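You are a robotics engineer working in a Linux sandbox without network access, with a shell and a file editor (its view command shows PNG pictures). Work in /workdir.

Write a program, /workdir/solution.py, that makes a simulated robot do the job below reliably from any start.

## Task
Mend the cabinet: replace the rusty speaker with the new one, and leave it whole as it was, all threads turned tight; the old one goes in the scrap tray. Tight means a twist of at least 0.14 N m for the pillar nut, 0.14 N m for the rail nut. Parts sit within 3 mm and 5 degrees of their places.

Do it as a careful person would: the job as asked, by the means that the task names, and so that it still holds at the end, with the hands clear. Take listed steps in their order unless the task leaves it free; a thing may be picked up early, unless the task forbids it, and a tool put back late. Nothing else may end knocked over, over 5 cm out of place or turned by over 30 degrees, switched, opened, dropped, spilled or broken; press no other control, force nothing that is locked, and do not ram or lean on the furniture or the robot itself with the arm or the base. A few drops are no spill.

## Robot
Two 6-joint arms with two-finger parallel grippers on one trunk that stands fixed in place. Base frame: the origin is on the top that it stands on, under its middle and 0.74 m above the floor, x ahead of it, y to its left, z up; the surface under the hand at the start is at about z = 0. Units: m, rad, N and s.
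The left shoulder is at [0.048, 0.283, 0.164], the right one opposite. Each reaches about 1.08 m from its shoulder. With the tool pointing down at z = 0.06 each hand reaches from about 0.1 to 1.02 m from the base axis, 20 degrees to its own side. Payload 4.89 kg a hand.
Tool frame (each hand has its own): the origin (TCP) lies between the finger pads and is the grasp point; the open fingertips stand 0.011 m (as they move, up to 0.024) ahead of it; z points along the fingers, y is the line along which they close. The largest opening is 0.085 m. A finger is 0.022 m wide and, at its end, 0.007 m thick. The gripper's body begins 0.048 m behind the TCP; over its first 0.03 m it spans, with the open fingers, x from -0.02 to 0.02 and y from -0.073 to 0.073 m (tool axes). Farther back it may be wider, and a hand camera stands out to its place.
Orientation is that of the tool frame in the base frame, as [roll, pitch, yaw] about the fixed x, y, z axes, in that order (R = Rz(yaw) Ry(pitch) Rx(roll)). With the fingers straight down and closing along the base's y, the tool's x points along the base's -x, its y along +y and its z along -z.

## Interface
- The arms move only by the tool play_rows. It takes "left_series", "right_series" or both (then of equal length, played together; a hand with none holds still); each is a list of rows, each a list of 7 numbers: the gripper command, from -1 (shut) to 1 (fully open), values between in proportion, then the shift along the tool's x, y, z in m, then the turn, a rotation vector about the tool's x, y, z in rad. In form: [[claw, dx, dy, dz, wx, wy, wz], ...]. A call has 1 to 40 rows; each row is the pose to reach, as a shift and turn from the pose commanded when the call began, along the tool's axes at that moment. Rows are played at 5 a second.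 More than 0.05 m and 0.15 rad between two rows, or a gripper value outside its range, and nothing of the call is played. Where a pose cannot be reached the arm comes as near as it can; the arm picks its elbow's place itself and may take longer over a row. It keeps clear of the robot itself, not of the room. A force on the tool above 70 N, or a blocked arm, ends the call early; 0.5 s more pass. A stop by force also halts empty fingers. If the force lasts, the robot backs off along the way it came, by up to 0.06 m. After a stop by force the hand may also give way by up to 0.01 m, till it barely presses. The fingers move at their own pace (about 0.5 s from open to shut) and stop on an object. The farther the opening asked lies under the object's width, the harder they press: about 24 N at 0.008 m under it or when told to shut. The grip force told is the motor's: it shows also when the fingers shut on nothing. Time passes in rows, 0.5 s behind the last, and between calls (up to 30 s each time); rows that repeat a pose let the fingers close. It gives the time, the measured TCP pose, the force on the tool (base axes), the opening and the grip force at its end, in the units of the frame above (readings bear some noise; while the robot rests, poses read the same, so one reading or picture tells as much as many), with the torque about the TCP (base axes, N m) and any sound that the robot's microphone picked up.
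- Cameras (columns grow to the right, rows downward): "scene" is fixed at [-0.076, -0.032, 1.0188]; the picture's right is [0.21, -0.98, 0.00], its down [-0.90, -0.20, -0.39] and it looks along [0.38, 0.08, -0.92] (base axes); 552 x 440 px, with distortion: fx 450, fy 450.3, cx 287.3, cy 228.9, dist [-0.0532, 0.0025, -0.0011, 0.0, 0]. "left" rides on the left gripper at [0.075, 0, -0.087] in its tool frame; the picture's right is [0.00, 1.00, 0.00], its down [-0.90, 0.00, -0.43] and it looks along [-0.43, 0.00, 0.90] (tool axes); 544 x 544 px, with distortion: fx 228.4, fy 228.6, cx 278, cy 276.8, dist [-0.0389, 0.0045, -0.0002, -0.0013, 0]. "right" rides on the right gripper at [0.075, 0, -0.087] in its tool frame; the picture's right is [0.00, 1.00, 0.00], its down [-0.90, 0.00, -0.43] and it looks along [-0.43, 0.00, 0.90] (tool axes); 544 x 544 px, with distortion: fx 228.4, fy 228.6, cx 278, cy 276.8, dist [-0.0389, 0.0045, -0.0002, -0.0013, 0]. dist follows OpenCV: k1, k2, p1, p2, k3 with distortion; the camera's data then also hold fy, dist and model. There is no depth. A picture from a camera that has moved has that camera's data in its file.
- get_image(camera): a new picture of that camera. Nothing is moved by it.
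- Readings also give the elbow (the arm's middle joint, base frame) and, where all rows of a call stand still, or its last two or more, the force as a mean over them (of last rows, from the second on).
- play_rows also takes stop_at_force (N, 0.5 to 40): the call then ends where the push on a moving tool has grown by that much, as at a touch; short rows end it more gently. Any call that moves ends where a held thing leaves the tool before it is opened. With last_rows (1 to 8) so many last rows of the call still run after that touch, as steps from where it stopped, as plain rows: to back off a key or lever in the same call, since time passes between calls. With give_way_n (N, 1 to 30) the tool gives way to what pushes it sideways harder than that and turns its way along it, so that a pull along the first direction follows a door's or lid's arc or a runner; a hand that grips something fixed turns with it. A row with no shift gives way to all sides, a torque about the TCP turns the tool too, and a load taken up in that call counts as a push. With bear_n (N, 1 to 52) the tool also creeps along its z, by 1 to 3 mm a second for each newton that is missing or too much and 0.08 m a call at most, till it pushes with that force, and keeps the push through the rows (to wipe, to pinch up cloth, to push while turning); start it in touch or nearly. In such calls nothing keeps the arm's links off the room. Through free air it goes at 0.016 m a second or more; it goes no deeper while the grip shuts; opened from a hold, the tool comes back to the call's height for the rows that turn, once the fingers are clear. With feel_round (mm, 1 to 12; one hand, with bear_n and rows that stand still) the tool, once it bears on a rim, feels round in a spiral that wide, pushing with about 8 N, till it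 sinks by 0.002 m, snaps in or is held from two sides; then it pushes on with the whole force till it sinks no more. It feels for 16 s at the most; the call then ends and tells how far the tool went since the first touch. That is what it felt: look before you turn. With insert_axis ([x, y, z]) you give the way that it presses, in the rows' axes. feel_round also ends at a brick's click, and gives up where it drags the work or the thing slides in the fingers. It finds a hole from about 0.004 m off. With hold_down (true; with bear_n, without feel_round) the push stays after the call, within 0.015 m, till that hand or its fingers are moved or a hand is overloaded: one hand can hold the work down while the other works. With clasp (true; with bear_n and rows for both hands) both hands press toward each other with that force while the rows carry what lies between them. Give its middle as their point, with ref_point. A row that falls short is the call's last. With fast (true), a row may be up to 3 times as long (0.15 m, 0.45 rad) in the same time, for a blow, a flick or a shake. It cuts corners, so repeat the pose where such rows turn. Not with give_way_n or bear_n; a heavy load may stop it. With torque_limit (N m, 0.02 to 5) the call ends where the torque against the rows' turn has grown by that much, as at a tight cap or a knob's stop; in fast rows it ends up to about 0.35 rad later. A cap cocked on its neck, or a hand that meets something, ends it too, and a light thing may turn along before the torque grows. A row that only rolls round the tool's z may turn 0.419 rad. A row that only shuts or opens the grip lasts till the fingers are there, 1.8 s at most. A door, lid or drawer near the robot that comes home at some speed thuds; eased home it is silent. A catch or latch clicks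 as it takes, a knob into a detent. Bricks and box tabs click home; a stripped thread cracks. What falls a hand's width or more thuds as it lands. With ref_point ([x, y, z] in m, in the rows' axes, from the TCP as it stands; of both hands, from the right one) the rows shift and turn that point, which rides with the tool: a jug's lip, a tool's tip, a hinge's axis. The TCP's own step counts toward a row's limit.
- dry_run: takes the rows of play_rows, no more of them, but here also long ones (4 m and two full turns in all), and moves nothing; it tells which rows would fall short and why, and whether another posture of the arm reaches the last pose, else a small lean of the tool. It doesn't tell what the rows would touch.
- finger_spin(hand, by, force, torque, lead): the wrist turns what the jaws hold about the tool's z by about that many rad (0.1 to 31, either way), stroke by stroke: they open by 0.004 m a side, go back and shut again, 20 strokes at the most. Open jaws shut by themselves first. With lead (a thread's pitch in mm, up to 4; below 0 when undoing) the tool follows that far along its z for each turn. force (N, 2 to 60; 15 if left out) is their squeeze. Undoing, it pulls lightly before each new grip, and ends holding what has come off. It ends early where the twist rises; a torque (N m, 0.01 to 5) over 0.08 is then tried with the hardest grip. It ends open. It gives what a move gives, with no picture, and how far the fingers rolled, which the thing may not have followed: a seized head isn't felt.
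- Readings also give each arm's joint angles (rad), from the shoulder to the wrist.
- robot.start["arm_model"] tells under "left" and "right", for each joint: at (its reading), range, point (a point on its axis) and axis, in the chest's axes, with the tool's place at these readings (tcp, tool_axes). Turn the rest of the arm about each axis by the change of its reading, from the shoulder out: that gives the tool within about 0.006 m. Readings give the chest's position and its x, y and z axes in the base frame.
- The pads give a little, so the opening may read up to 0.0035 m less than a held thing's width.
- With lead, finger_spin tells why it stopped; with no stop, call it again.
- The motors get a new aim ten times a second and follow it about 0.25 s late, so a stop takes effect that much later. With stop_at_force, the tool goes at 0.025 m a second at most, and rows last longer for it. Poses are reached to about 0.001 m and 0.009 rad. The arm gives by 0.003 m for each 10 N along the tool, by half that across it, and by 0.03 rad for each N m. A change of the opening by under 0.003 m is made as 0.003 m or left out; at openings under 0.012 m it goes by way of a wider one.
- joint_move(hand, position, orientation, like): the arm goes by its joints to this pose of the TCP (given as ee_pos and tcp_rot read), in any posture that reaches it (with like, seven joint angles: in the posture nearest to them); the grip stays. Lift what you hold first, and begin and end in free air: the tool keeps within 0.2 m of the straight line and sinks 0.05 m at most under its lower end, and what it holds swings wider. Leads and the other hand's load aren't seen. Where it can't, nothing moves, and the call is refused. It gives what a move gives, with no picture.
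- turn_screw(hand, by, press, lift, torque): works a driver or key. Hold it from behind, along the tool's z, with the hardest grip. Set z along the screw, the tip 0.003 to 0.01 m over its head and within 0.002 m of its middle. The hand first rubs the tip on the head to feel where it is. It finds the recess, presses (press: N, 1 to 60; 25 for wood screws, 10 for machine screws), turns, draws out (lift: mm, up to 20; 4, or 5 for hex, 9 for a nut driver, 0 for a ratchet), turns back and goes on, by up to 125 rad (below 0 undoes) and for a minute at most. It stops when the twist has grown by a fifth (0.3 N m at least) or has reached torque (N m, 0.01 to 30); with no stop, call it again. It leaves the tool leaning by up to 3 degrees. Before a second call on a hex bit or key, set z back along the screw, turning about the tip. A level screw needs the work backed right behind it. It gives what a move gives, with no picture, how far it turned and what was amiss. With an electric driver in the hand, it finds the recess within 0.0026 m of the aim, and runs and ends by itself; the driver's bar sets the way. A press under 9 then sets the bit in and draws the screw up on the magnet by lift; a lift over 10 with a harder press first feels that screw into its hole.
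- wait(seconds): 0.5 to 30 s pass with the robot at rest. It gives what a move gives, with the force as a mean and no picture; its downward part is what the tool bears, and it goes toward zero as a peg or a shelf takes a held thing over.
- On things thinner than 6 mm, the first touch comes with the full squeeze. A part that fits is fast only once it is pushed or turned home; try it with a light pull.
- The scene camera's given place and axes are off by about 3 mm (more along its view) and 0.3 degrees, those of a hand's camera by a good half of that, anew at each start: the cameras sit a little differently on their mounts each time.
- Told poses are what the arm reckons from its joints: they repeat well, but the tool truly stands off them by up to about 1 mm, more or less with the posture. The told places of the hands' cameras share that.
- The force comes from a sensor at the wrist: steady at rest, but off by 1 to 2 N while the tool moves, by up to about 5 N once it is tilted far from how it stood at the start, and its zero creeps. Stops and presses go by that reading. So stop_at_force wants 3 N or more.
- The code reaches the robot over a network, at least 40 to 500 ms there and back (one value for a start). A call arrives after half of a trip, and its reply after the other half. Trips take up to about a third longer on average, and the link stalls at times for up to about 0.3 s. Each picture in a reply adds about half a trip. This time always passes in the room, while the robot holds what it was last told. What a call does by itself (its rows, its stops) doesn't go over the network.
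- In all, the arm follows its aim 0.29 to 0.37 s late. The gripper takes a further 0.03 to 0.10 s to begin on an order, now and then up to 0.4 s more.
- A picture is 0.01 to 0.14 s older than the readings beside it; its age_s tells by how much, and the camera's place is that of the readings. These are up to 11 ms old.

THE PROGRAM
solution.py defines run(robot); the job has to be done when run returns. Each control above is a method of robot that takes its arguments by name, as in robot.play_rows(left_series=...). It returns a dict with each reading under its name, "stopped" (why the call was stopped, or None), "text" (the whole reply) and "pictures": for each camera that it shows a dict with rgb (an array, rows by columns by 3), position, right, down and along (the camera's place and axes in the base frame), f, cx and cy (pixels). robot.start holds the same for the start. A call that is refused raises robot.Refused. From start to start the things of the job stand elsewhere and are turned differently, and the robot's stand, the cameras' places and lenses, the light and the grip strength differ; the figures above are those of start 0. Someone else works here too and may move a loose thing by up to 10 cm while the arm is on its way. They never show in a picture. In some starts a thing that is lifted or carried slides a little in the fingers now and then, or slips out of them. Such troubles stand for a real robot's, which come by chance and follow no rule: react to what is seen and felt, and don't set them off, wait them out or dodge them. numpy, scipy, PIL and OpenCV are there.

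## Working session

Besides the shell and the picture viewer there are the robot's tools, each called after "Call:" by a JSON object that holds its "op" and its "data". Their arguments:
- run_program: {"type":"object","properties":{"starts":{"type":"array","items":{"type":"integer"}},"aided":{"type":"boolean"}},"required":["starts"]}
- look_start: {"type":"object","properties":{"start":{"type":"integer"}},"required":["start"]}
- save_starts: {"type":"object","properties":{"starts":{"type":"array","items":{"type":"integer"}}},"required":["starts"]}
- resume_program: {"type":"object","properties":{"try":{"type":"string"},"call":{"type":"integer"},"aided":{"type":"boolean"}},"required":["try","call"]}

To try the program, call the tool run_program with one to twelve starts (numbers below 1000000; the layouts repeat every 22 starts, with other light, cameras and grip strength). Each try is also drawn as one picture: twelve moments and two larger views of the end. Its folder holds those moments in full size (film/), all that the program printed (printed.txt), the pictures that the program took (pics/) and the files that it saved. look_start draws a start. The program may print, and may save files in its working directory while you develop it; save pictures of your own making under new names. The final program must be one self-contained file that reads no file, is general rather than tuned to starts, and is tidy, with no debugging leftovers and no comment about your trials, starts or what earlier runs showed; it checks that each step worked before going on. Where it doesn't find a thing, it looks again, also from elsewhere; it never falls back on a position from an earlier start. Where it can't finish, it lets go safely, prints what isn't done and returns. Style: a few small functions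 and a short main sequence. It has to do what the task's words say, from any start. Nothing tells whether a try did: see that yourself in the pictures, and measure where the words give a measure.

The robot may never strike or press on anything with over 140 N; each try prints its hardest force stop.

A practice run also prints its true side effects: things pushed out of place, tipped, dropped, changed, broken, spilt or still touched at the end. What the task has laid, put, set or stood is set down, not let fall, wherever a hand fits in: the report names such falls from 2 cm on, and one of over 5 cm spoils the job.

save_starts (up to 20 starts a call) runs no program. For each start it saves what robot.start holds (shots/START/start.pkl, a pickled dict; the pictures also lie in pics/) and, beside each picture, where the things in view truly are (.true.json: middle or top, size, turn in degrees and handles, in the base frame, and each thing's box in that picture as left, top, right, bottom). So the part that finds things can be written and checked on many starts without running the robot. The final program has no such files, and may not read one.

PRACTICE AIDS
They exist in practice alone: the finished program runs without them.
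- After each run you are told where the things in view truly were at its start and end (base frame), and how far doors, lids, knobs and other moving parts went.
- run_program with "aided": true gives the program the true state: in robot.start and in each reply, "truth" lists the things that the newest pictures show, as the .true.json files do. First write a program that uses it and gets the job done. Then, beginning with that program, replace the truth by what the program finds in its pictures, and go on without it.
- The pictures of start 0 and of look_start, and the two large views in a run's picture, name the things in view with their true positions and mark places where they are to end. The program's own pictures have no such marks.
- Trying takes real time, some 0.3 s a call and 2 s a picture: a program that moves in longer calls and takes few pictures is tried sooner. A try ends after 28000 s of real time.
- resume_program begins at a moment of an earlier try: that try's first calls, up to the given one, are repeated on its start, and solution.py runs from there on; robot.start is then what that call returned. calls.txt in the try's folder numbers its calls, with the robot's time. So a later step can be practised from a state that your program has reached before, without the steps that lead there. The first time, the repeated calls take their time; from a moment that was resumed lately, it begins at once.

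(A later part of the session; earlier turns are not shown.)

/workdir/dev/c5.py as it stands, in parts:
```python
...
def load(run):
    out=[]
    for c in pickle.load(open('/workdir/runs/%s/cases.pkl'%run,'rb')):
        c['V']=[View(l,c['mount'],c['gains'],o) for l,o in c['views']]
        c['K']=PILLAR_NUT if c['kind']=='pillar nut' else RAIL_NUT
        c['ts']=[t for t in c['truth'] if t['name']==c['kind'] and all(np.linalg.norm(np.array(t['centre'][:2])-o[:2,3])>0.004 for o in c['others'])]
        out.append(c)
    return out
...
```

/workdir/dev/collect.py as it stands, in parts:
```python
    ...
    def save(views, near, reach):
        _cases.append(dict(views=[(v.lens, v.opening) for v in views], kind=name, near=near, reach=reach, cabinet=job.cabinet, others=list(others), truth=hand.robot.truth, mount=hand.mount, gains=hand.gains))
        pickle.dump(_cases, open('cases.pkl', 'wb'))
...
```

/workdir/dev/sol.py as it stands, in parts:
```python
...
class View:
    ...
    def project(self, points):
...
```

```bash
cd /workdir/dev; cat > c18.py <<'E'
from c5 import *
out=[]
for s,ctr in ((52,(0.178,-0.151,0.026)),(55,(0.157,-0.212,0.011)),(56,(0.281,-0.007,0.027)),(58,(0.098,-0.139,0.025)),(59,(0.131,-0.011,0.025)),(63,(0.269,-0.12,0.027))):
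    c=load('031_start%d'%s)[-1]
    row=[]
    for v in c['V'][-3:]:
        p=v.project(np.array(ctr)).round().astype(int); h=70
        im=np.pad(v.rgb.clip(0,255).astype(np.uint8),((h,h),(h,h),(0,0)))[max(p[1],0):max(p[1],0)+2*h,max(p[0],0):max(p[0],0)+2*h]
        row.append(cv2.resize(im,(200,200),interpolation=cv2.INTER_CUBIC))
    out.append(np.hstack(row))
Image.fromarray(np.hstack([np.vstack(out[:3]),np.vstack(out[3:])])).save('/tmp/m.png')
E
python3 c18.py
```

```text
(no output)
```

View /tmp/m.png

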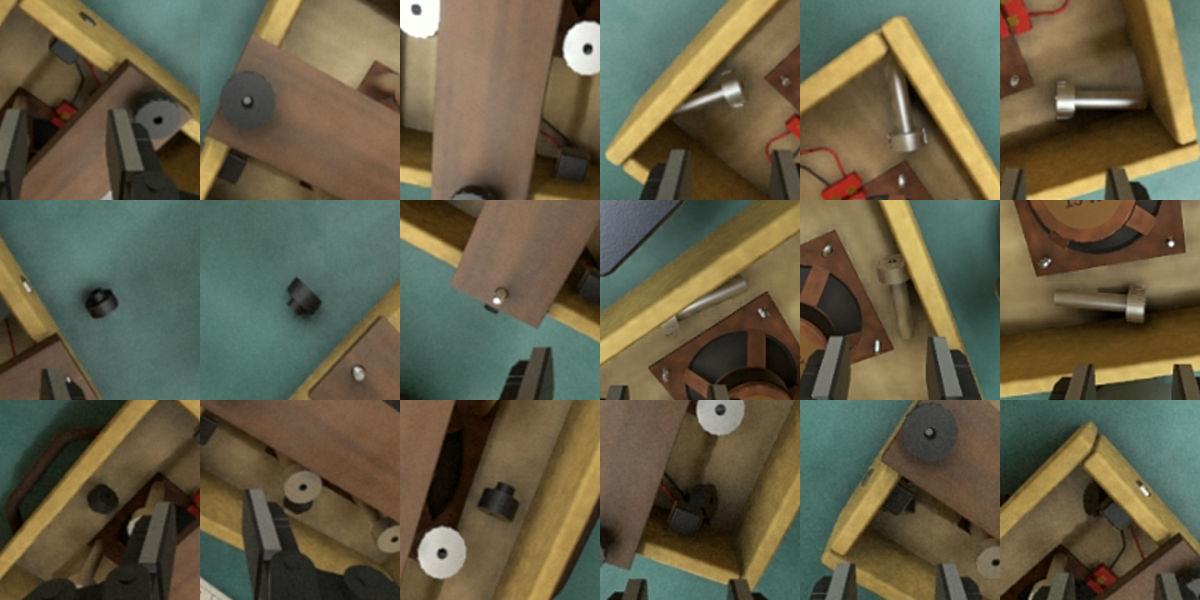

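```bash
cd /workdir; wc -l dev/sol.py; sed -n 1,420p dev/sol.py
```

```text
1110 dev/sol.py
"""Replaces the cabinet's rusty speaker with the new one, using the right hand and its camera.

Poses are 4 x 4 matrices with z up. A part's origin is the middle of its foot. The hand's
pose is the tool frame turned over about its x, so that x points to the camera.
"""
from dataclasses import dataclass, replace

import cv2
import numpy as np
from scipy.ndimage import gaussian_filter1d
from scipy.optimize import least_squares
from scipy.spatial.transform import Rotation

inv = np.linalg.inv


def pose(x=0.0, y=0.0, z=0.0, yaw=0.0, rotation=None):
    T = np.eye(4)
    T[:3, :3] = turned([0, 0, yaw]) if rotation is None else rotation
    T[:3, 3] = x, y, z
    return T


def turned(vector):
    return Rotation.from_rotvec(vector).as_matrix()


def pitched(angle):
    return pose(rotation=turned([0, angle, 0]))


def heading(T):
    return np.arctan2(T[1, 0], T[0, 0])


def nearest(angle, to):
    return to + (angle - to + np.pi) % (2 * np.pi) - np.pi


def lean(T):
    return np.arccos(np.clip(T[2, 2], -1, 1))


def apart(A, B):
    return np.linalg.norm(A[:2, 3] - B[:2, 3])


def gap(A, B):
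    return np.linalg.norm(A[:3, 3] - B[:3, 3])


def unit(vectors):
    return vectors / np.linalg.norm(vectors, axis=-1, keepdims=True)


def placed(T, points):
    return np.asarray(points) @ T[:3, :3].T + T[:3, 3]


def frame(origin, z, x):
    """The pose with that z axis, and its x axis as near to x as can be."""
    y = unit(np.cross(z, x))
    return pose(*origin, rotation=np.transpose([np.cross(y, z), y, z]))


def at_height(T, z):
    return pose(z=z - T[2, 3]) @ T


FLIP = np.diag([1.0, -1.0, -1.0, 1.0])
CAMERA = pose(0.075, 0, 0.0878, rotation=np.transpose([[0, -1, 0], [-0.90297, 0, 0.4297], [-0.4297, 0, -0.90297]]))
UP = np.array([0.0, 0.0, 1.0])
ARM_BASE, TRUNK = pose(0.06, -0.42), (pose(z=1), 0.07, 0.06)
KEEP_OUT = 0.25              # nearer than this to its base, the arm can't hold the hand upright
HIGH = 0.2                   # with the hand this high, a held part clears the cabinet
FLOOR, TRAY_FLOOR = 0.016, 0.004
EIGHTH = np.pi / 4           # a nut has a flat every eighth of a turn
PITCH = 0.0008
SHUT, SLIPPING = 0.0, 0.013  # openings asked: the hardest grip, and one that slips on a nut before its thread strips
TILTING = 0.9                # the hand may tilt this far to stand a nut up
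HEAD = 0.011                 # the thickness of a nut's head
THREAD = 6 * PITCH           # a loose nut stands this much above its seat
LOOKOUTS = [pose(0.28, -0.03, 0.32, -np.pi), pose(0.22, 0.17, 0.3, -2.0), pose(0.33, -0.36, 0.32, -2.0),
            pose(0.45, -0.42, 0.34, -np.pi), pose(0.25, -0.15, 0.32, -4.2)]
NUT_SPOTS = [pose(0.335, -0.55, 0, -1.8), pose(0.385, -0.56, 0, -1.8)] + [pose(0.321 - 0.007 * k, -0.395 + 0.045 * k, 0, -1.8) for k in range(4)]
NUT_SPOTS += [pose(0.44, -0.57, 0, -2.4), pose(0.6, -0.43, 0, -2.4)]
TURNING_SPOT = pose(0.37, -0.485)
FARTHER_OFF = [pose(0.36, -0.2), pose(0.36, -0.46), pose(0.36, 0.08), pose(0.15, -0.2), pose(0.18, 0.2)]
RAIL_SPOTS = [pose(0.48, -0.475, 0, -0.8), pose(0.49, -0.5, 0, -np.pi)]


class Trouble(Exception):
    """A step that could not be done."""


class Astray(Trouble):
    """A part is not where it should be, and has to be taken anew."""


# ---------------------------------------------------------------- the things

def box(half_x, half_y, z, outward=1):
    """Edge points of a rectangle, as rows of place and normal."""
    xs, ys = (np.arange(0.003, half - 0.004, 0.004) for half in (half_x, half_y))
    return np.array([[a * x, b * half_y, z, 0, b * outward, 0] for x in xs for a in (1, -1) for b in (1, -1)]
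                    + [[a * half_x, b * y, z, a * outward, 0, 0] for y in ys for a in (1, -1) for b in (1, -1)])


def ring(radius, z, x=0.0, y=0.0, degrees=range(0, 360, 9)):
    return np.array([[x + radius * np.cos(a), y + radius * np.sin(a), z, np.cos(a), np.sin(a), 0] for a in np.radians(degrees)])


def hole(x, y, z):
    return ring(0.003, z, x, y, range(0, 360, 30))


def silhouette(height, sin, cos):
    """A nut's outline round the middle of its head, for each angle of sight to its axis: across, along and the normal."""
    def head(across):
        return HEAD / 2 * sin + cos * np.sqrt(0.0116 ** 2 - across ** 2)
    foot = (height - HEAD / 2) * sin
    arcs = ring(1, 0, degrees=(0, 30, 60, 90, 120, 150, 180, 210, 330))[:, :2]
    rows = [(0.0115 * x, np.copysign(head(0.0115 * x), y), x, y) for x, y in arcs]
    rows += [(0.0055 * x, -np.maximum(foot * share, head(0.0055)), x, 0) for x in (1, -1) for share in (0.4, 0.65, 0.9)]
    rows += [(0, -np.maximum(foot + 0.0055 * cos, head(0)), 0, -1)]
    return np.transpose([np.broadcast_arrays(*row) for row in rows], (2, 0, 1))


def shares(rgb):
    return np.moveaxis(rgb / (rgb.sum(-1, keepdims=True) + 20), -1, 0)


def white_balance(rgb):
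    """The gains that give the mat, the greenest thing in a picture, its plain colour."""
    r, g, _ = shares(rgb)
    mat = np.median(rgb[r - g < np.percentile(r - g, 8)], 0)
    return np.float32(mat[1] / mat * [0.66, 1, 0.93])


def yellow(rgb):
    return np.clip(rgb[..., :2].min(-1) - rgb[..., 2], 0, None) / 100


def red(rgb):
    r, g, b = shares(rgb)
    return np.clip((r - np.maximum(g, b)) * 5 - 1, 0, 1)


def blue(rgb):
    r, g, b = shares(rgb)
    return np.clip((b - np.maximum(r, g)) * 10 - 0.5, 0, 1)


def brown(rgb):
    r, g, b = shares(rgb)
    return np.clip(np.min([(r - 2 * g + b) * 25 + 0.8, (r - b) * 12 - 0.4, (g - r) * 15 + 4.5], 0), 0, 1)


def not_mat(rgb):
    r, g, _ = shares(rgb)
    return np.clip((r - g) * 12 + 1.4, 0, 1)


def grey(rgb):
    r, g, b = shares(rgb)
    return np.clip((r - g) * 18 + 1.5, 0, 1) * np.clip((0.14 - abs(r - b)) * 14, 0, 1)


def shiny(rgb):
    return grey(rgb) * (1 + np.clip(np.log((rgb[..., 2] + 5) / 60), 0, 1)) / 2


@dataclass(eq=False)
class Kind:
    """How a kind of thing looks and how it is held."""
    colour: callable            # tells it from what lies round it
    outline: np.ndarray         # the edge of that colour
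    edges: np.ndarray = None    # what its exact pose is fitted to; a nut goes by its bore instead
    oblong: bool = False
    grasp: np.ndarray = None    # the hand's pose on it
    width: float = 0.022
    opening: float = 0.032      # the jaws round it
    rests: np.ndarray = None    # the tilts at which a nut can lie on a flat surface

    @property
    def top(self):
        return np.array([0, 0, self.outline[0, 2]])


RIM, FLANGE, LABEL, PLANK = box(0.1338, 0.1032, 0.084), box(0.052, 0.052, 0.003), ring(0.02, 0.052), box(0.139, 0.026, 0.012)
CABINET = Kind(yellow, np.vstack([RIM, box(0.123, 0.093, 0.084, -1)]), RIM, True)
TRAY = Kind(red, box(0.08, 0.075, 0.028), box(0.08, 0.075, 0.028), True)
RAIL = Kind(brown, PLANK, np.vstack([PLANK, hole(0.129, 0, 0.012), hole(-0.129, 0, 0.012)]), True, pose(0.02, 0, 0.023), 0.052, 0.07)
CONE = ring(0.0436, 0.003, degrees=[a for a in range(-96, 97, 4) if not 30 < abs(a) < 58])
SPEAKER = Kind(blue, LABEL, np.vstack([FLANGE[FLANGE[:, 0] > -0.01], LABEL, CONE, hole(0.042, 0.042, 0.003), hole(0.042, -0.042, 0.003)]),
               False, pose(z=0.057), 0.056, 0.075)
OLD_SPEAKER = replace(SPEAKER, colour=brown, outline=FLANGE, oblong=True)
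RAIL_NUT = Kind(not_mat, ring(0.012, 0.017), grasp=pose(z=0.027), rests=np.radians([0, 47, 90, 180]))
PILLAR_NUT = Kind(not_mat, ring(0.012, 0.062), grasp=pose(z=0.066), rests=np.radians([0, 84]))
NUTS = RAIL_NUT, PILLAR_NUT


@dataclass(eq=False)
class Part:
    name: str
    kind: Kind
    home: np.ndarray = None     # its place in the cabinet's frame
    stud_top: float = 0.0       # how high the studs reach that it goes over
    at: np.ndarray = None       # its place on the bench
    loose: bool = False         # whether a nut is off its thread
    held: np.ndarray = None     # its pose in the hand


# ---------------------------------------------------------------- seeing

class View:
    """A picture of the hand's camera. mount corrects the camera's told place on the hand."""

    def __init__(self, picture, mount, gains, opening):
        self.lens, self.opening = picture, opening
        self.rgb = picture["rgb"] * gains
        axes = Rotation.from_matrix(np.transpose([picture[k] for k in ("right", "down", "along")]))
        self.told = pose(*picture["position"], rotation=axes.as_matrix())
        self.hand = self.told @ inv(CAMERA)
        self.set_mount(mount)

    def set_mount(self, mount):
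        self.camera = self.told @ pose(*mount[:3], rotation=turned(mount[3:]))
        return self

    def project(self, points):
        c = self.lens
        q = (points - self.camera[:3, 3]) @ self.camera[:3, :3]
        x, y = (np.clip(q[..., i] / np.maximum(q[..., 2], 1e-3), -2, 2) for i in (0, 1))
        k1, k2, p1, p2, _ = c["dist"]
        r = x * x + y * y
        gain = 1 + k1 * r + k2 * r * r
        return np.stack([c["f"] * (x * gain + 2 * p1 * x * y + p2 * (r + 2 * x * x)) + c["cx"],
                         c["fy"] * (y * gain + p1 * (r + 2 * y * y) + 2 * p2 * x * y) + c["cy"]], -1)

    def clear(self, uv):
        """Which pixels lie in the picture and not behind the fingers."""
        u, v = np.moveaxis(uv - [self.lens["cx"], self.lens["cy"]], -1, 0)
        inside = (uv > 4).all(-1) & (uv < self.rgb.shape[1] - 5).all(-1)
        return inside & ((v < 18) | ((abs(u) < 850 * self.opening) & (v < 135)))

    def shows(self, points):
        return self.clear(self.project(points))

    def mask(self, colour):
        """The picture as the share of a colour, with nothing where the fingers are."""
        return np.float32(colour(self.rgb) * self.clear(np.indices(self.rgb.shape[1::-1]).T))

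    def sample(self, image, points):
        return cv2.remap(image, self.project(points).astype(np.float32), None, cv2.INTER_CUBIC, borderMode=cv2.BORDER_REPLICATE)

    def colours(self, points):
        return self.sample(self.rgb, points).clip(0, 255)


def grid(centre, half, step):
    """A level square of points round the centre."""
    a = np.arange(-round(half / step), round(half / step) + 1) * step
    x, y = np.meshgrid(a, a)
    return np.stack([x, y, 0 * x], -1) + centre


def matches(view, kind, near, reach):
    """Poses within reach of a guess where the kind's colour fills its outline, likeliest first."""
    size = np.linalg.norm(kind.outline[:, :2], axis=1).max()
    step = 0.003 if kind.oblong else 0.001
    n = int(size / step) + 4
    points = grid(near[:3, 3] + kind.top, reach + size + 0.01, step)
    colour = kind.colour(view.colours(points)) * view.shows(points)
    yaws = heading(near) + (np.radians(np.arange(-90, 90, 2.5)) if kind.oblong else np.zeros(1))
    scores = []
    for yaw in yaws:
        kernel = np.zeros((2 * n + 1, 2 * n + 1), np.float32)
        for side in (-1, 1):
            xy = placed(pose(yaw=yaw), kind.outline[:, :3] + 1.7 * step * side * kind.outline[:, 3:])
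            np.add.at(kernel, tuple(np.round(xy[:, 1::-1].T / step).astype(int) + n), -side / len(xy))
        scores.append(cv2.filter2D(colour, -1, kernel))
    best, turn = np.max(scores, 0), np.argmax(scores, 0)
    distance = np.linalg.norm(points[..., :2] - near[:2, 3], axis=-1)
    best = best - 0.5 * distance
    peaks = (best == cv2.dilate(best, np.ones((15, 15)))) & (best > 0.25) & (distance < reach)
    found = sorted(zip(*np.nonzero(peaks)), key=lambda k: 2 * distance[k] - best[k])
    return [pose(*points[k][:2], near[2, 3], yaws[turn[k]]) for k in found[:12]]


def edge_offsets(view, points, normals, reach, pixel):
    """How far along each normal the strongest step in colour lies, and whether there is one."""
    t = np.arange(-8 * (reach + 2), 8 * (reach + 2) + 1) * pixel / 8
    colours = view.colours(points[:, None] + t[:, None] * normals[:, None])
    slope = np.linalg.norm(gaussian_filter1d(colours, 6, axis=1, order=1), axis=2)[:, 16:-16]
    k = slope.argmax(1)
    return t[16:-16][k], (slope.max(1) > 0.6) & (k > 0) & (k < slope.shape[1] - 1)


def fit(view, edges, guess, level=True):
    """The pose that lays the edges on the picture's, and the share of them that agree."""
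    T, total = guess, np.zeros(6)
    slack = np.array([0.01, 0.01, 1e-5, 1e-5, 1e-5, 0.1] if level else [0.01, 0.01, 0.003, 0.05, 0.05, 0.1])
    for reach in (5, 3, 2, 2):
        seen = edges[view.shows(placed(T, edges[:, :3]))]
        if len(seen) < 0.3 * len(edges):
            return T, 0.0
        points, normals = placed(T, seen[:, :3]), seen[:, 3:] @ T[:3, :3].T
        rays = points - view.camera[:3, 3]
        pixel = np.median(np.linalg.norm(rays, axis=1)) / view.lens["f"]
        offset, clear = edge_offsets(view, points, normals, reach, pixel)
        along = normals - np.outer((normals * rays).sum(1) / (rays @ T[:3, 2]), T[:3, 2])
        A, change = np.hstack([along, np.cross(points - T[:3, 3], along)]), np.zeros(6)
        for width in np.geomspace(reach, reach / 3, 6) * pixel:
            weight = clear / (1 + ((offset - A @ change) / width) ** 2) ** 2 / pixel ** 2
            change = np.linalg.solve(A.T * weight @ A + np.diag(slack ** -2), A.T * weight @ offset - total / slack ** 2)
        T, total = pose(*T[:3, 3] + change[:3], rotation=turned(change[3:]) @ T[:3, :3]), total + change
    return T, np.mean(clear & (abs(offset - A @ change) < pixel))


def bore(view, guess, reach=0.006):
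    """The middle of the dark bore in a nut's top, at the height of the guess, or None."""
    def mean(image, mask):
        return cv2.filter2D(image, -1, mask / mask.sum())

    points = grid(guess, reach + 0.01, 0.0004)
    light = np.log(view.colours(points).mean(-1) + 8)
    r = np.linalg.norm(grid(0, 0.0088, 0.0004), axis=-1)
    core, top = r < 0.002, (r > 0.004) & (r < 0.008)
    spread = np.sqrt(np.maximum(mean(light ** 2, top) - mean(light, top) ** 2, 0))
    score = (mean(light, top) - mean(light, core) - 2 * spread) * (np.linalg.norm(points - guess, axis=-1) < reach)
    if score.max() < 0.15:
        return None
    middle, around = points[np.unravel_index(score.argmax(), score.shape)], grid(0, 0.007, 0.0002)
    r, plane = np.linalg.norm(around, axis=-1), around + [0, 0, 1]
    for _ in range(4):
        light, top = view.colours(middle + around).mean(-1), (r > 0.0045) & (r < 0.007)
        dark = 1 - light / np.maximum(plane @ np.linalg.lstsq(plane[top], light[top], rcond=None)[0], 1)
        weight = (np.clip(dark / max(np.percentile(dark[r < 0.002], 70), 0.01), 0.15, 0.8) - 0.15) * (r < 0.0042)
        middle = middle + np.tensordot(weight, around, 2) / (weight.sum() + 1e-9)
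    return middle


def terminal_yaw(view, T):
    """The way in which a speaker's red terminal points, or None."""
    a = np.radians(np.arange(0, 360, 2))
    points = T[:3, 3] + np.array([[[r * np.cos(b), r * np.sin(b), 0.012] for b in a] for r in (0.047, 0.0495, 0.052)])
    redness = gaussian_filter1d((red(view.colours(points)) * view.shows(points)).max(0), 7, mode="wrap")
    return a[redness.argmax()] if redness.max() > 0.2 else None


def refine(view, kind, guess):
    """The exact pose of a thing that seems to stand at the guess, or None if it isn't there."""
    if kind in NUTS:
        middle = bore(view, placed(guess, kind.top))
        return None if middle is None else pose(*middle - kind.top, heading(guess))
    if kind is SPEAKER:
        yaw = terminal_yaw(view, guess)
        if yaw is None:
            return None
        guess = pose(*guess[:3, 3], yaw)
    T, agree = fit(view, kind.edges, guess)
    return T if agree > 0.45 else None


def find(view, kind, near, reach, others=()):
    """The pose of a thing within reach of a guess, or None. others are the tops of known look-alikes."""
    for guess in matches(view, kind, near, reach):
        pixel = view.project(placed(guess, kind.top))
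        if all(np.linalg.norm(view.project(other) - pixel) > 8 for other in others):
            T = refine(view, kind, guess)
            if T is not None:
                return T
    return None


def settle(view, kind, guess, heights):
    """The pose of a speaker or rail that may be at any of the heights over the guess and a little askew, or None."""
    nudges = [pose()] + [T for a in (-1, 1) for T in (pose(0.005 * a), pose(yaw=0.1 * a), pitched(0.1 * a))]
    fits = [fit(view, kind.edges, pose(z=z) @ guess @ nudge, level=False) for z in heights for nudge in nudges]
    T, agree = max(fits, key=lambda f: f[1] * view.shows(placed(f[0], kind.edges[:, :3])).sum())
    return T if agree > 0.6 else None


def climb(score, middle, reach, step):
    """The best-scoring numbers within reach of the middle, and their score, by a random search that narrows down."""
    random = np.random.default_rng(0)
    x = middle + reach * random.uniform(-1, 1, (80000, len(middle)))
    for keep in np.geomspace(1000, 20, 16).astype(int):
        scores = np.concatenate([score(chunk) for chunk in np.array_split(x, len(x) // 1000 + 1)])
        x, step = x[np.argsort(-scores)[:keep]], step * 0.85
        x = np.vstack([x, np.clip(np.tile(x, (8, 1)) + step * random.normal(size=(8 * keep, len(middle))), middle - reach, middle + reach)])
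    return x[0], scores.max()


def bands(outline, width):
    """Points just inside an outline, then as many just outside it."""
    return np.vstack([outline[:, :3] + out * outline[:, 3:] for out in (-0.002, -width, 0.002, width)])


def locate(views, kind, near):
    """The rough pose of a speaker or rail that fell at a place and may lean on something, or None."""
    masks, top = [view.mask(kind.colour) for view in views], bands(kind.outline[::3], 0.008)
    faces = np.vstack([top, top * [1, 1, 0 if kind.oblong else 1]]) - kind.top

    def score(x):
        points = faces @ Rotation.from_euler("xyz", x[:, 3:]).inv().as_matrix() + x[:, None, :3]
        return np.mean([view.sample(mask, points).reshape(len(x), 2, 2, -1).min(1) for view, mask in zip(views, masks)], (0, 3)) @ [1, -1]
    x, best = climb(score, np.r_[near[:2, 3], 0.065, 0, 0, heading(near)], np.array([0.15, 0.15, 0.065, 0.9, 0.7, 1.0 * kind.oblong]),
                    np.repeat([0.012, 0.15], 3))
    return pose(*x[:3], rotation=Rotation.from_euler("xyz", x[3:]).as_matrix()) @ pose(*-kind.top) if best > 0.3 else None


def nut_mask(view, kind, cabinet):
    """Where a picture has a nut's colour, but for large patches outside the cabinet, such as the leaflet."""
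    mask = view.mask(grey if kind is RAIL_NUT else shiny)
    _, labels, stats, _ = cv2.connectedComponentsWithStats(np.uint8(mask > 0.6))
    large = cv2.dilate(np.uint8((stats[:, cv2.CC_STAT_AREA] > 5000)[labels] & (labels > 0)), np.ones((5, 5)))
    cv2.fillConvexPoly(large, cv2.convexHull(np.int32(view.project(placed(cabinet, RIM[:, :3])))), 0)
    return mask * (1 - large)
```

```bash
cd /workdir; sed -n 420,800p dev/sol.py
```

```text
    return mask * (1 - large)


def locate_nut(views, kind, near, reach, cabinet, others, toppled=False):
    """The middle of a fallen nut's head, the way its top points and how well that fits. others are known look-alikes."""
    masks = [nut_mask(view, kind, cabinet) for view in views]

    def within(x):
        return (abs(placed(inv(cabinet), x[:, :3])[:, :2]) < RIM[:, :2].max(0) + 0.005).all(1)

    def lying(x):
        inside = within(x)
        tilt = np.where(inside & (x[:, 3] > 0.6), x[:, 3], kind.rests[abs(x[:, 3:4] - kind.rests).argmin(1)])
        sin, cos = np.sin(tilt), np.cos(tilt)
        z = np.maximum(0.011 * sin + HEAD / 2 * abs(cos), 0.0055 * sin + (kind.top[2] - HEAD / 2) * cos)
        return np.c_[x[:, :2], z + inside * x[:, 2]], np.c_[sin * np.cos(x[:, 4]), sin * np.sin(x[:, 4]), cos]

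    def contrast(view, mask, head, axis):
        flat = abs(axis[:, 2]) > 0.999    # upright sides mirror what is round them, so only the head's upper face shows
        head = head + np.outer(flat, UP * HEAD / 2)
        ray = unit(head - view.camera[:3, 3])
        across = unit(np.cross(ray, axis))
        plane = np.stack([across, np.cross(across, ray)], 1)
        edge = silhouette(kind.top[2], (plane[:, 1] * axis).sum(1) * ~flat, abs((ray * axis).sum(1)))
        seen = [view.sample(mask, (edge[..., :2] + out * edge[..., 2:]) @ plane + head[:, None]) for out in (-0.0015, -0.004, 0.0015, 0.004)]
        return (seen[0] + seen[1] - seen[2] - seen[3]) / 2

    def score(x):
        head, axis = lying(x)
        taken = sum(np.linalg.norm(head[:, :2] - other[:2, 3], axis=1) < 0.014 for other in others)
        steps = np.mean([contrast(view, mask, head, axis) for view, mask in zip(views, masks)], 0)
        taken += np.linalg.norm(head - axis * (kind.top[2] - HEAD) / 2 - placed(cabinet, FLOOR * UP), axis=1) < 0.054
        taken += toppled & (abs(axis[:, 2]) > 0.999) & (head[:, 2] < FLOOR)
        propped = 3 * np.minimum(x[:, 2] - FLOOR, 0.02) + 0.25 * np.minimum(abs(x[:, 3:4] - kind.rests).min(1), 0.25)
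        return steps.mean(1) - 0.3 * steps.std(1) - taken - propped - 0.2 * ~within(x)    # it shows better on the mat
    half = kind.rests[-1] / 2 + 0.15
    x, best = climb(score, np.r_[near[:2, 3], FLOOR + 0.04, half, 0], np.array([reach, reach, 0.04, half, 4]), np.array([0.008, 0.008, 0.008, 0.3, 0.3]))
    return [v[0] for v in lying(x[None])] + [best]


def standing_nut(views, kind, near):
    """The middle of the head and the axis of a nut that stands on either end on the bench, or None."""
    tops = [bore(view, placed(near, kind.top), 0.008) for view in views]
    if any(top is None for top in tops) or np.ptp(tops, axis=0).max() > 0.0012:
        return None
    top, far_edge = np.mean(tops, 0), ring(0.0116, 0, degrees=range(140, 221, 10))
    turns = [pose(yaw=heading(view.hand)) for view in views]
    offsets = [edge_offsets(view, placed(T, far_edge[:, :3]) + top, placed(T, far_edge[:, 3:]), 3, 0.001)[0] for view, T in zip(views, turns)]
    if kind is RAIL_NUT and np.median(offsets) < -0.0013:
        return np.r_[top[:2], HEAD / 2], -UP
    return top - UP * HEAD / 2, UP


def stands_at(view, kind, T):
    """Whether a thing of the kind stands upright at T."""
    seen = refine(view, kind, T) if kind in NUTS else settle(view, kind, T, [0])
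    return seen is not None and gap(seen, T) < 0.005 and lean(seen) < 0.04


def in_hand(view, part):
    """The pose of the held part in the hand, which may have slid since it was last seen."""
    kind, guess = part.kind, view.hand @ part.held
    if kind not in NUTS:
        T = settle(view, kind, guess, [0, 0.004, -0.004, -0.008, -0.012])
        return part.held if T is None else inv(view.hand) @ T
    top = placed(guess, kind.top)
    middle = bore(view, top, 0.008)
    if middle is None:
        return part.held
    ray = middle - view.camera[:3, 3]
    return pose(z=ray[2] * (top - middle)[:2] @ ray[:2] / (ray[:2] @ ray[:2])) @ part.held


def bare(view, spot, kind):
    """Whether nothing but the mat shows where a thing would stand."""
    points = placed(spot, kind.outline[:, :3] * [1, 1, 0] * np.array([0.3, 0.7, 1.2])[:, None, None])
    return view.shows(points).all() and not_mat(view.colours(points)).mean() < 0.45


def calibrate(views, tops):
    """The camera's true mount and the nuts' tops, from pictures that show them from several sides, or None."""
    sightings = [(view, i, bore(view, top, 0.01)) for view in views for i, top in enumerate(tops)]
    sightings = [(view, i, view.project(middle)) for view, i, middle in sightings if middle is not None]

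    def misfit(x):
        points = x[6:].reshape(-1, 3)
        return np.concatenate([view.set_mount(x[:6]).project(points[i]) - pixel for view, i, pixel in sightings]
                              + [x[:3] * 50, x[3:6] * 33, (points[:, 2] - tops[:, 2]) * 330])
    result = least_squares(misfit, np.r_[np.zeros(6), tops.ravel()], x_scale=1e-3, loss="soft_l1", f_scale=0.2)
    if len(sightings) < 10 or np.median(abs(result.fun)) > 0.3:
        return None
    return result.x[:6], result.x[6:].reshape(-1, 3)


# ---------------------------------------------------------------- moving

def row(opening, z=0.0, roll=0.0):
    return [[opening, 0, 0, z, 0, 0, roll]]


def wrist_middle(T):
    """The heading round which the wrist has nearly half a turn either way, with the hand at T."""
    x, y = T[:2, 3] - ARM_BASE[:2, 3]
    return np.arctan2(y, x) - np.arcsin(0.133 / max(np.hypot(x, y), 0.2)) - np.pi


def over(T, z, yaw):
    """An upright pose of the hand at that height, as near over T as the arm's base allows."""
    out = T[:2, 3] - ARM_BASE[:2, 3]
    return pose(*ARM_BASE[:2, 3] + unit(out) * max(np.linalg.norm(out), KEEP_OUT), z, yaw)


def crowding(T, blocks):
    """How deep the hand at T would stand in the blocks, each a pose of its top's middle with its half sizes."""
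    z = np.arange(-0.02, 0.1, 0.005)
    y = np.interp(z, [-0.02, 0.004, 0.015, 0.022, 0.06], [0.024, 0.034, 0.035, 0.044, 0.066])
    fingers = [np.c_[x + 0 * z, side * y, z] for x in (-0.012, 0.012) for side in (1, -1)]
    tips = [[x, y, -0.02] for x in (-0.012, 0, 0.012) for y in np.linspace(-0.024, 0.024, 5)]
    points, depth = placed(T, np.vstack([*fingers, tips, ring(0.02, 0.07, 0.075)[:, :3], ring(0.045, 0.2)[:, :3]])), 0.0
    for top, half_x, half_y in blocks:
        x, y, z = placed(inv(top), points).T
        depth += np.clip(np.min([half_x - abs(x), half_y - abs(y), -z], 0) + 0.004, 0, None).sum()
    return depth + 30 * max(KEEP_OUT + 0.008 - apart(T @ pose(z=0.25), ARM_BASE), 0)


def rolls(opening, start, end, z=0.0):
    """Rows that roll the wrist, counter-clockwise as seen from above."""
    return [row(opening, z, a)[0] for a in np.linspace(start, end, int(abs(end - start) / 0.41) + 2)[1:]]


class Hand:
    """One arm with its gripper and camera. Its rows are in the hand's axes, with the opening in m."""

    def __init__(self, robot, side):
        self.robot, self.side = robot, side
        self.mount, self.asked, self.part, self.gripped = np.zeros(6), 0.085, None, 0.0
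        self.gains = white_balance(robot.start["pictures"][side]["rgb"].astype(float))
        self.read(robot.start)
        self.aim = self.pose

    def read(self, reply):
        r = {name[len(self.side) + 1:]: value for name, value in reply.items() if name.startswith(self.side)}
        self.pose = pose(*r["ee_pos"], rotation=Rotation.from_euler("xyz", r["tcp_rot"]).as_matrix()) @ FLIP
        self.width, self.push, self.twist = r["width"], r.get("mean force", r["wrist_force"])[2], r["ft_torque"][2]
        self.room_cw, self.room_ccw = np.abs(r.get("joints allow a turn about the tool's z of", [0, 0]))
        joints = r["joint angles"]
        self.wrist = (joints[0] - joints[6]) * (1 if self.side == "right" else -1) - np.pi

    def play(self, rows, **options):
        """Plays the rows and tells whether they were stopped."""
        series = [[min(w / 0.0425 - 1, 1.0), x, -y, -z, a, -b, -c] for w, x, y, z, a, b, c in np.array(rows, float).tolist()]
        reply = self.robot.play_rows(**{self.side + "_series": series}, **options)
        self.read(reply)
        self.asked, last = rows[-1][0], pose(*rows[-1][1:4], rotation=turned(rows[-1][4:]))
        self.aim = self.aim @ last
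        if reply["stopped"] or "bear_n" in options or np.abs(self.aim - self.pose).max() > 0.03:
            self.aim = self.pose
        if self.part and self.width < self.gripped - 0.005:
            raise Astray(f"the {self.part.name} slipped out of the fingers")
        return bool(reply["stopped"])

    def go(self, target, opening=None, step=0.048, **options):
        """Moves straight to the pose and tells whether a touch stopped it."""
        yaws = [nearest(heading(T), self.wrist) for T in (self.aim, target)]
        if abs(yaws[1] - yaws[0]) > 0.3:
            middle = wrist_middle(target @ pose(z=0.25))
            yaws[1] = middle + np.clip(nearest(yaws[1] - middle, 0), -3, 3)
        ends = [np.r_[T[:3, 3], yaw, Rotation.from_matrix((pose(yaw=-yaw) @ T)[:3, :3]).as_rotvec()]
                for T, yaw in zip((self.aim, target), yaws)]
        change = ends[1] - ends[0]
        n = int(max(np.linalg.norm(change[:3]) / step, np.linalg.norm(change[3:]) / 0.14)) + 1
        way = [pose(*v[:4]) @ pose(rotation=turned(v[4:])) for v in np.linspace(*ends, n + 1)[1:]]
        for i in range(0, n, 20):
            steps = [inv(self.aim) @ T for T in way[i:i + 20]]
            rows = [[opening or self.asked, *T[:3, 3], *Rotation.from_matrix(T[:3, :3]).as_rotvec()] for T in steps]
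            if self.play(rows, **options) and options:
                return True
            if gap(self.pose, way[i + len(rows) - 1]) > 0.02:
                raise Trouble("the hand did not get where it was sent")
        return False

    def touch(self, target):
        return self.go(target, step=0.003, stop_at_force=4)

    def rise(self, z=HIGH):
        if self.aim[2, 3] < z - 0.003:
            self.go(at_height(self.aim, z))

    def travel(self, target, opening=None):
        """Goes up, across and down to the pose."""
        self.rise()
        above = at_height(target, max(HIGH, target[2, 3]))
        if opening or np.abs(above - self.aim).max() > 0.003:
            self.go(above, opening)
        if target[2, 3] < HIGH - 0.003:
            self.go(target)

    def grip(self, opening):
        self.play(row(opening) * 2)

    def roll(self, by, **options):
        return self.play(rolls(self.asked, 0, by), **options)

    def picture(self):
        """Takes a picture, whose camera data also tell the hand's pose exactly."""
        view = View(self.robot.get_image(camera=self.side)["pictures"][self.side], self.mount, self.gains, self.width)
        self.aim = view.hand
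        return view

    def look(self):
        """Takes a picture and measures in it how the part is held."""
        view = self.picture()
        if self.part:
            self.part.held = in_hand(view, self.part)
        return view

    def look_round(self, T, z=0.29):
        """Pictures of a place from three sides."""
        views, middle = [], wrist_middle(T)
        for yaw in middle + np.array([1.8, 0, -1.8]) * np.sign(self.wrist - middle):
            (self.go if views else self.travel)(over(T, z, yaw))
            views.append(self.picture())
        return views

    def hold(self, part, slack=0.004):
        """Shuts on the part under the hand."""
        self.grip(SHUT)
        if abs(self.width - part.kind.width) > slack:
            raise Astray(f"the fingers missed the {part.name}")
        self.part, self.gripped, part.held = part, min(self.width, part.kind.width), inv(part.kind.grasp)

    def let_go(self, part):
        self.part = None
        self.grip(part.kind.opening)

    def lift(self):
        """Draws the held part up gently, off whatever it stood on."""
        start = self.aim
        if self.go(pose(z=0.025) @ start, step=0.005, stop_at_force=6 if self.part.kind in NUTS else 15):
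            self.go(start)
            raise Astray(f"the {self.part.name} doesn't come free")

    def carrying(self, T):
        """The hand's pose that puts the held part at T."""
        return T @ inv(self.part.held)


# ---------------------------------------------------------------- threads

def on_thread(hand, slack):
    """Whether the thread holds the gripped nut against a light pull. slack is the reading with no load."""
    for _ in range(2):
        hand.play(row(SHUT, 0.002) * 3)
        if hand.push - slack < -2.2:
            hand.play(row(SHUT, -0.002))
            return True
    return False


def unscrew(hand, kind):
    """Turns the nut under the open hand off its stud and ends holding it."""
    hand.play(row(kind.opening) * 3)
    slack, z = hand.push, 0.0
    for _ in range(12):
        back, on = 0.05 - hand.room_cw, hand.room_ccw - 0.05
        hand.play(row(kind.opening, z) + rolls(kind.opening, 0, back, z) + row(kind.opening, z, back)
                  + row(SHUT, z, back) + rolls(SHUT, back, on, z) + row(SHUT, z + PITCH + 0.002, on) * 3)
        z = -0.002
        if hand.push - slack > -2.2 and not on_thread(hand, slack):
            return
    hand.grip(kind.opening)
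    raise Trouble("a nut doesn't come off")


def run_down(hand, kind):
    """Turns the nut under the open hand down its thread until it meets its seat."""
    turn = 0.0
    for _ in range(12):
        back = np.floor(hand.room_ccw / EIGHTH) * EIGHTH
        hand.play(row(kind.opening) + rolls(kind.opening, 0, back) + row(kind.opening, 0, back)
                  + row(SLIPPING, 0, back) + row(SLIPPING, -0.0007, back) * 2)
        start = hand.wrist
        stopped = hand.roll(0.05 - hand.room_cw, torque_limit=0.15)
        turn += start - hand.wrist
        if stopped and turn > 34:
            return
    hand.grip(kind.opening)
    raise Trouble("a nut doesn't reach its seat")


def tighten(hand, kind):
    """Grips the seated nut hard and turns it on in small steps until the twist is well over what is asked."""
    hand.grip(kind.opening)
    for _ in range(3):
        if hand.room_cw < 2 * EIGHTH:
            hand.roll(2 * EIGHTH)
        hand.grip(SHUT)
        twists, most = [], 0.0
        while len(twists) < 15 and most < 0.24:
            hand.play(row(SHUT, 0, -0.1) * 3)
            twists.append(hand.twist)
            most = max(most, sum(twists[-3:]) / 3)
        hand.grip(kind.opening)
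        if most > 0.17:
            return
    raise Trouble("a nut doesn't get tight")


# ---------------------------------------------------------------- the job

class Job:
    def __init__(self, robot):
        self.hand, self.other_hand = Hand(robot, "right"), Hand(robot, "left")
        corners = (1, 1), (1, -1), (-1, -1), (-1, 1)
        self.rail_nuts = [Part("rail nut", RAIL_NUT, pose(0.129 * x, 0, 0.096), 0.1075) for x in (1, -1)]
        self.pillar_nuts = [Part("pillar nut", PILLAR_NUT, pose(0.042 * x, 0.042 * y, 0.019), 0.0307) for x, y in corners]
        self.rail = Part("rail", RAIL, pose(z=0.084), 0.1075)
        self.old = Part("rusty speaker", OLD_SPEAKER, pose(z=FLOOR), 0.0307)
        self.new = Part("new speaker", SPEAKER, pose(z=FLOOR), 0.0307)
        self.rim = self.cabinet = self.rim_to_cabinet = None
        self.misses = []

    def search(self, name, kind, near=None, others=()):
        """Yields the poses at which a thing shows, looking first where it was last seen, then from one place after another."""
        last = near
        for lookout in LOOKOUTS * 2:
            for place in [lookout] if last is None else [over(last, 0.24, heading(last)), lookout]:
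                self.hand.travel(place)
                guess, reach = (pose(*place[:2, 3], 0, -1.6), 0.4) if near is None else (near, 0.25)
                last = find(self.hand.look(), kind, guess, reach, others)
                if last is not None:
                    yield last
                    break
        raise Trouble(f"the {name} isn't found")

    def survey(self):
        """Clears the left arm away, finds the things and measures the camera's mount on the pillar nuts."""
        hand = self.hand
        for way in (pose(0.4, 0.15, 0.55, -np.pi), pose(0.15, 0.1, 0.66, -3.85), pose(-0.02, 0.14, 0.68, -4.55)):
            self.other_hand.go(way)
        hand.rise(0.36)
        for rim in self.search("cabinet", CABINET):
            views = [hand.look()]
            hand.travel(at_height(rim, HIGH))
            for by in (1.5, -3.0, 1.5):
                hand.roll(by)
                views.append(hand.look())
            measured = calibrate(views, np.array([placed(rim @ nut.home, PILLAR_NUT.top) for nut in self.pillar_nuts]))
            if measured:
                break
        hand.mount, tops = measured
        along = tops[0] + tops[1] - tops[2] - tops[3]
        self.cabinet = pose(*tops.mean(0)[:2], 0, np.arctan2(along[1], along[0]))
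        self.rim = fit(views[-1].set_mount(hand.mount), RIM, self.cabinet)[0]
        self.rim_to_cabinet = inv(self.rim) @ self.cabinet

    def parked_nuts(self, but):
        return [nut for nut in self.rail_nuts + self.pillar_nuts if nut is not but and nut.at is not None]

    def free_spot(self, part):
        """A bare place on the mat for a nut or the rail."""
        for lookout in pose(0.34, -0.33, 0.32, -1.8), pose(0.45, -0.42, 0.34, -np.pi):
            self.hand.travel(lookout)
            view = self.hand.look()
            for spot in NUT_SPOTS if part.kind in NUTS else RAIL_SPOTS:
                if bare(view, spot, part.kind) and all(apart(spot, nut.at) > 0.04 for nut in self.parked_nuts(part)):
                    return spot
        raise Trouble(f"there is no room for the {part.name}")

    def find_cabinet(self):
        """Measures the cabinet's pose from right above it, where its rim always looks the same."""
        elsewhere = self.search("cabinet", CABINET, self.rim)
        while True:
            self.hand.travel(at_height(self.rim, HIGH))
            view = self.hand.look()
            rim, agree = fit(view, RIM, (matches(view, CABINET, self.rim, 0.04) + [self.rim])[0])
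            moved, self.rim = apart(rim, self.rim), rim if agree > 0.5 else next(elsewhere)
            if agree > 0.5 and moved < 0.006:
                self.cabinet = rim @ self.rim_to_cabinet
                return view
```

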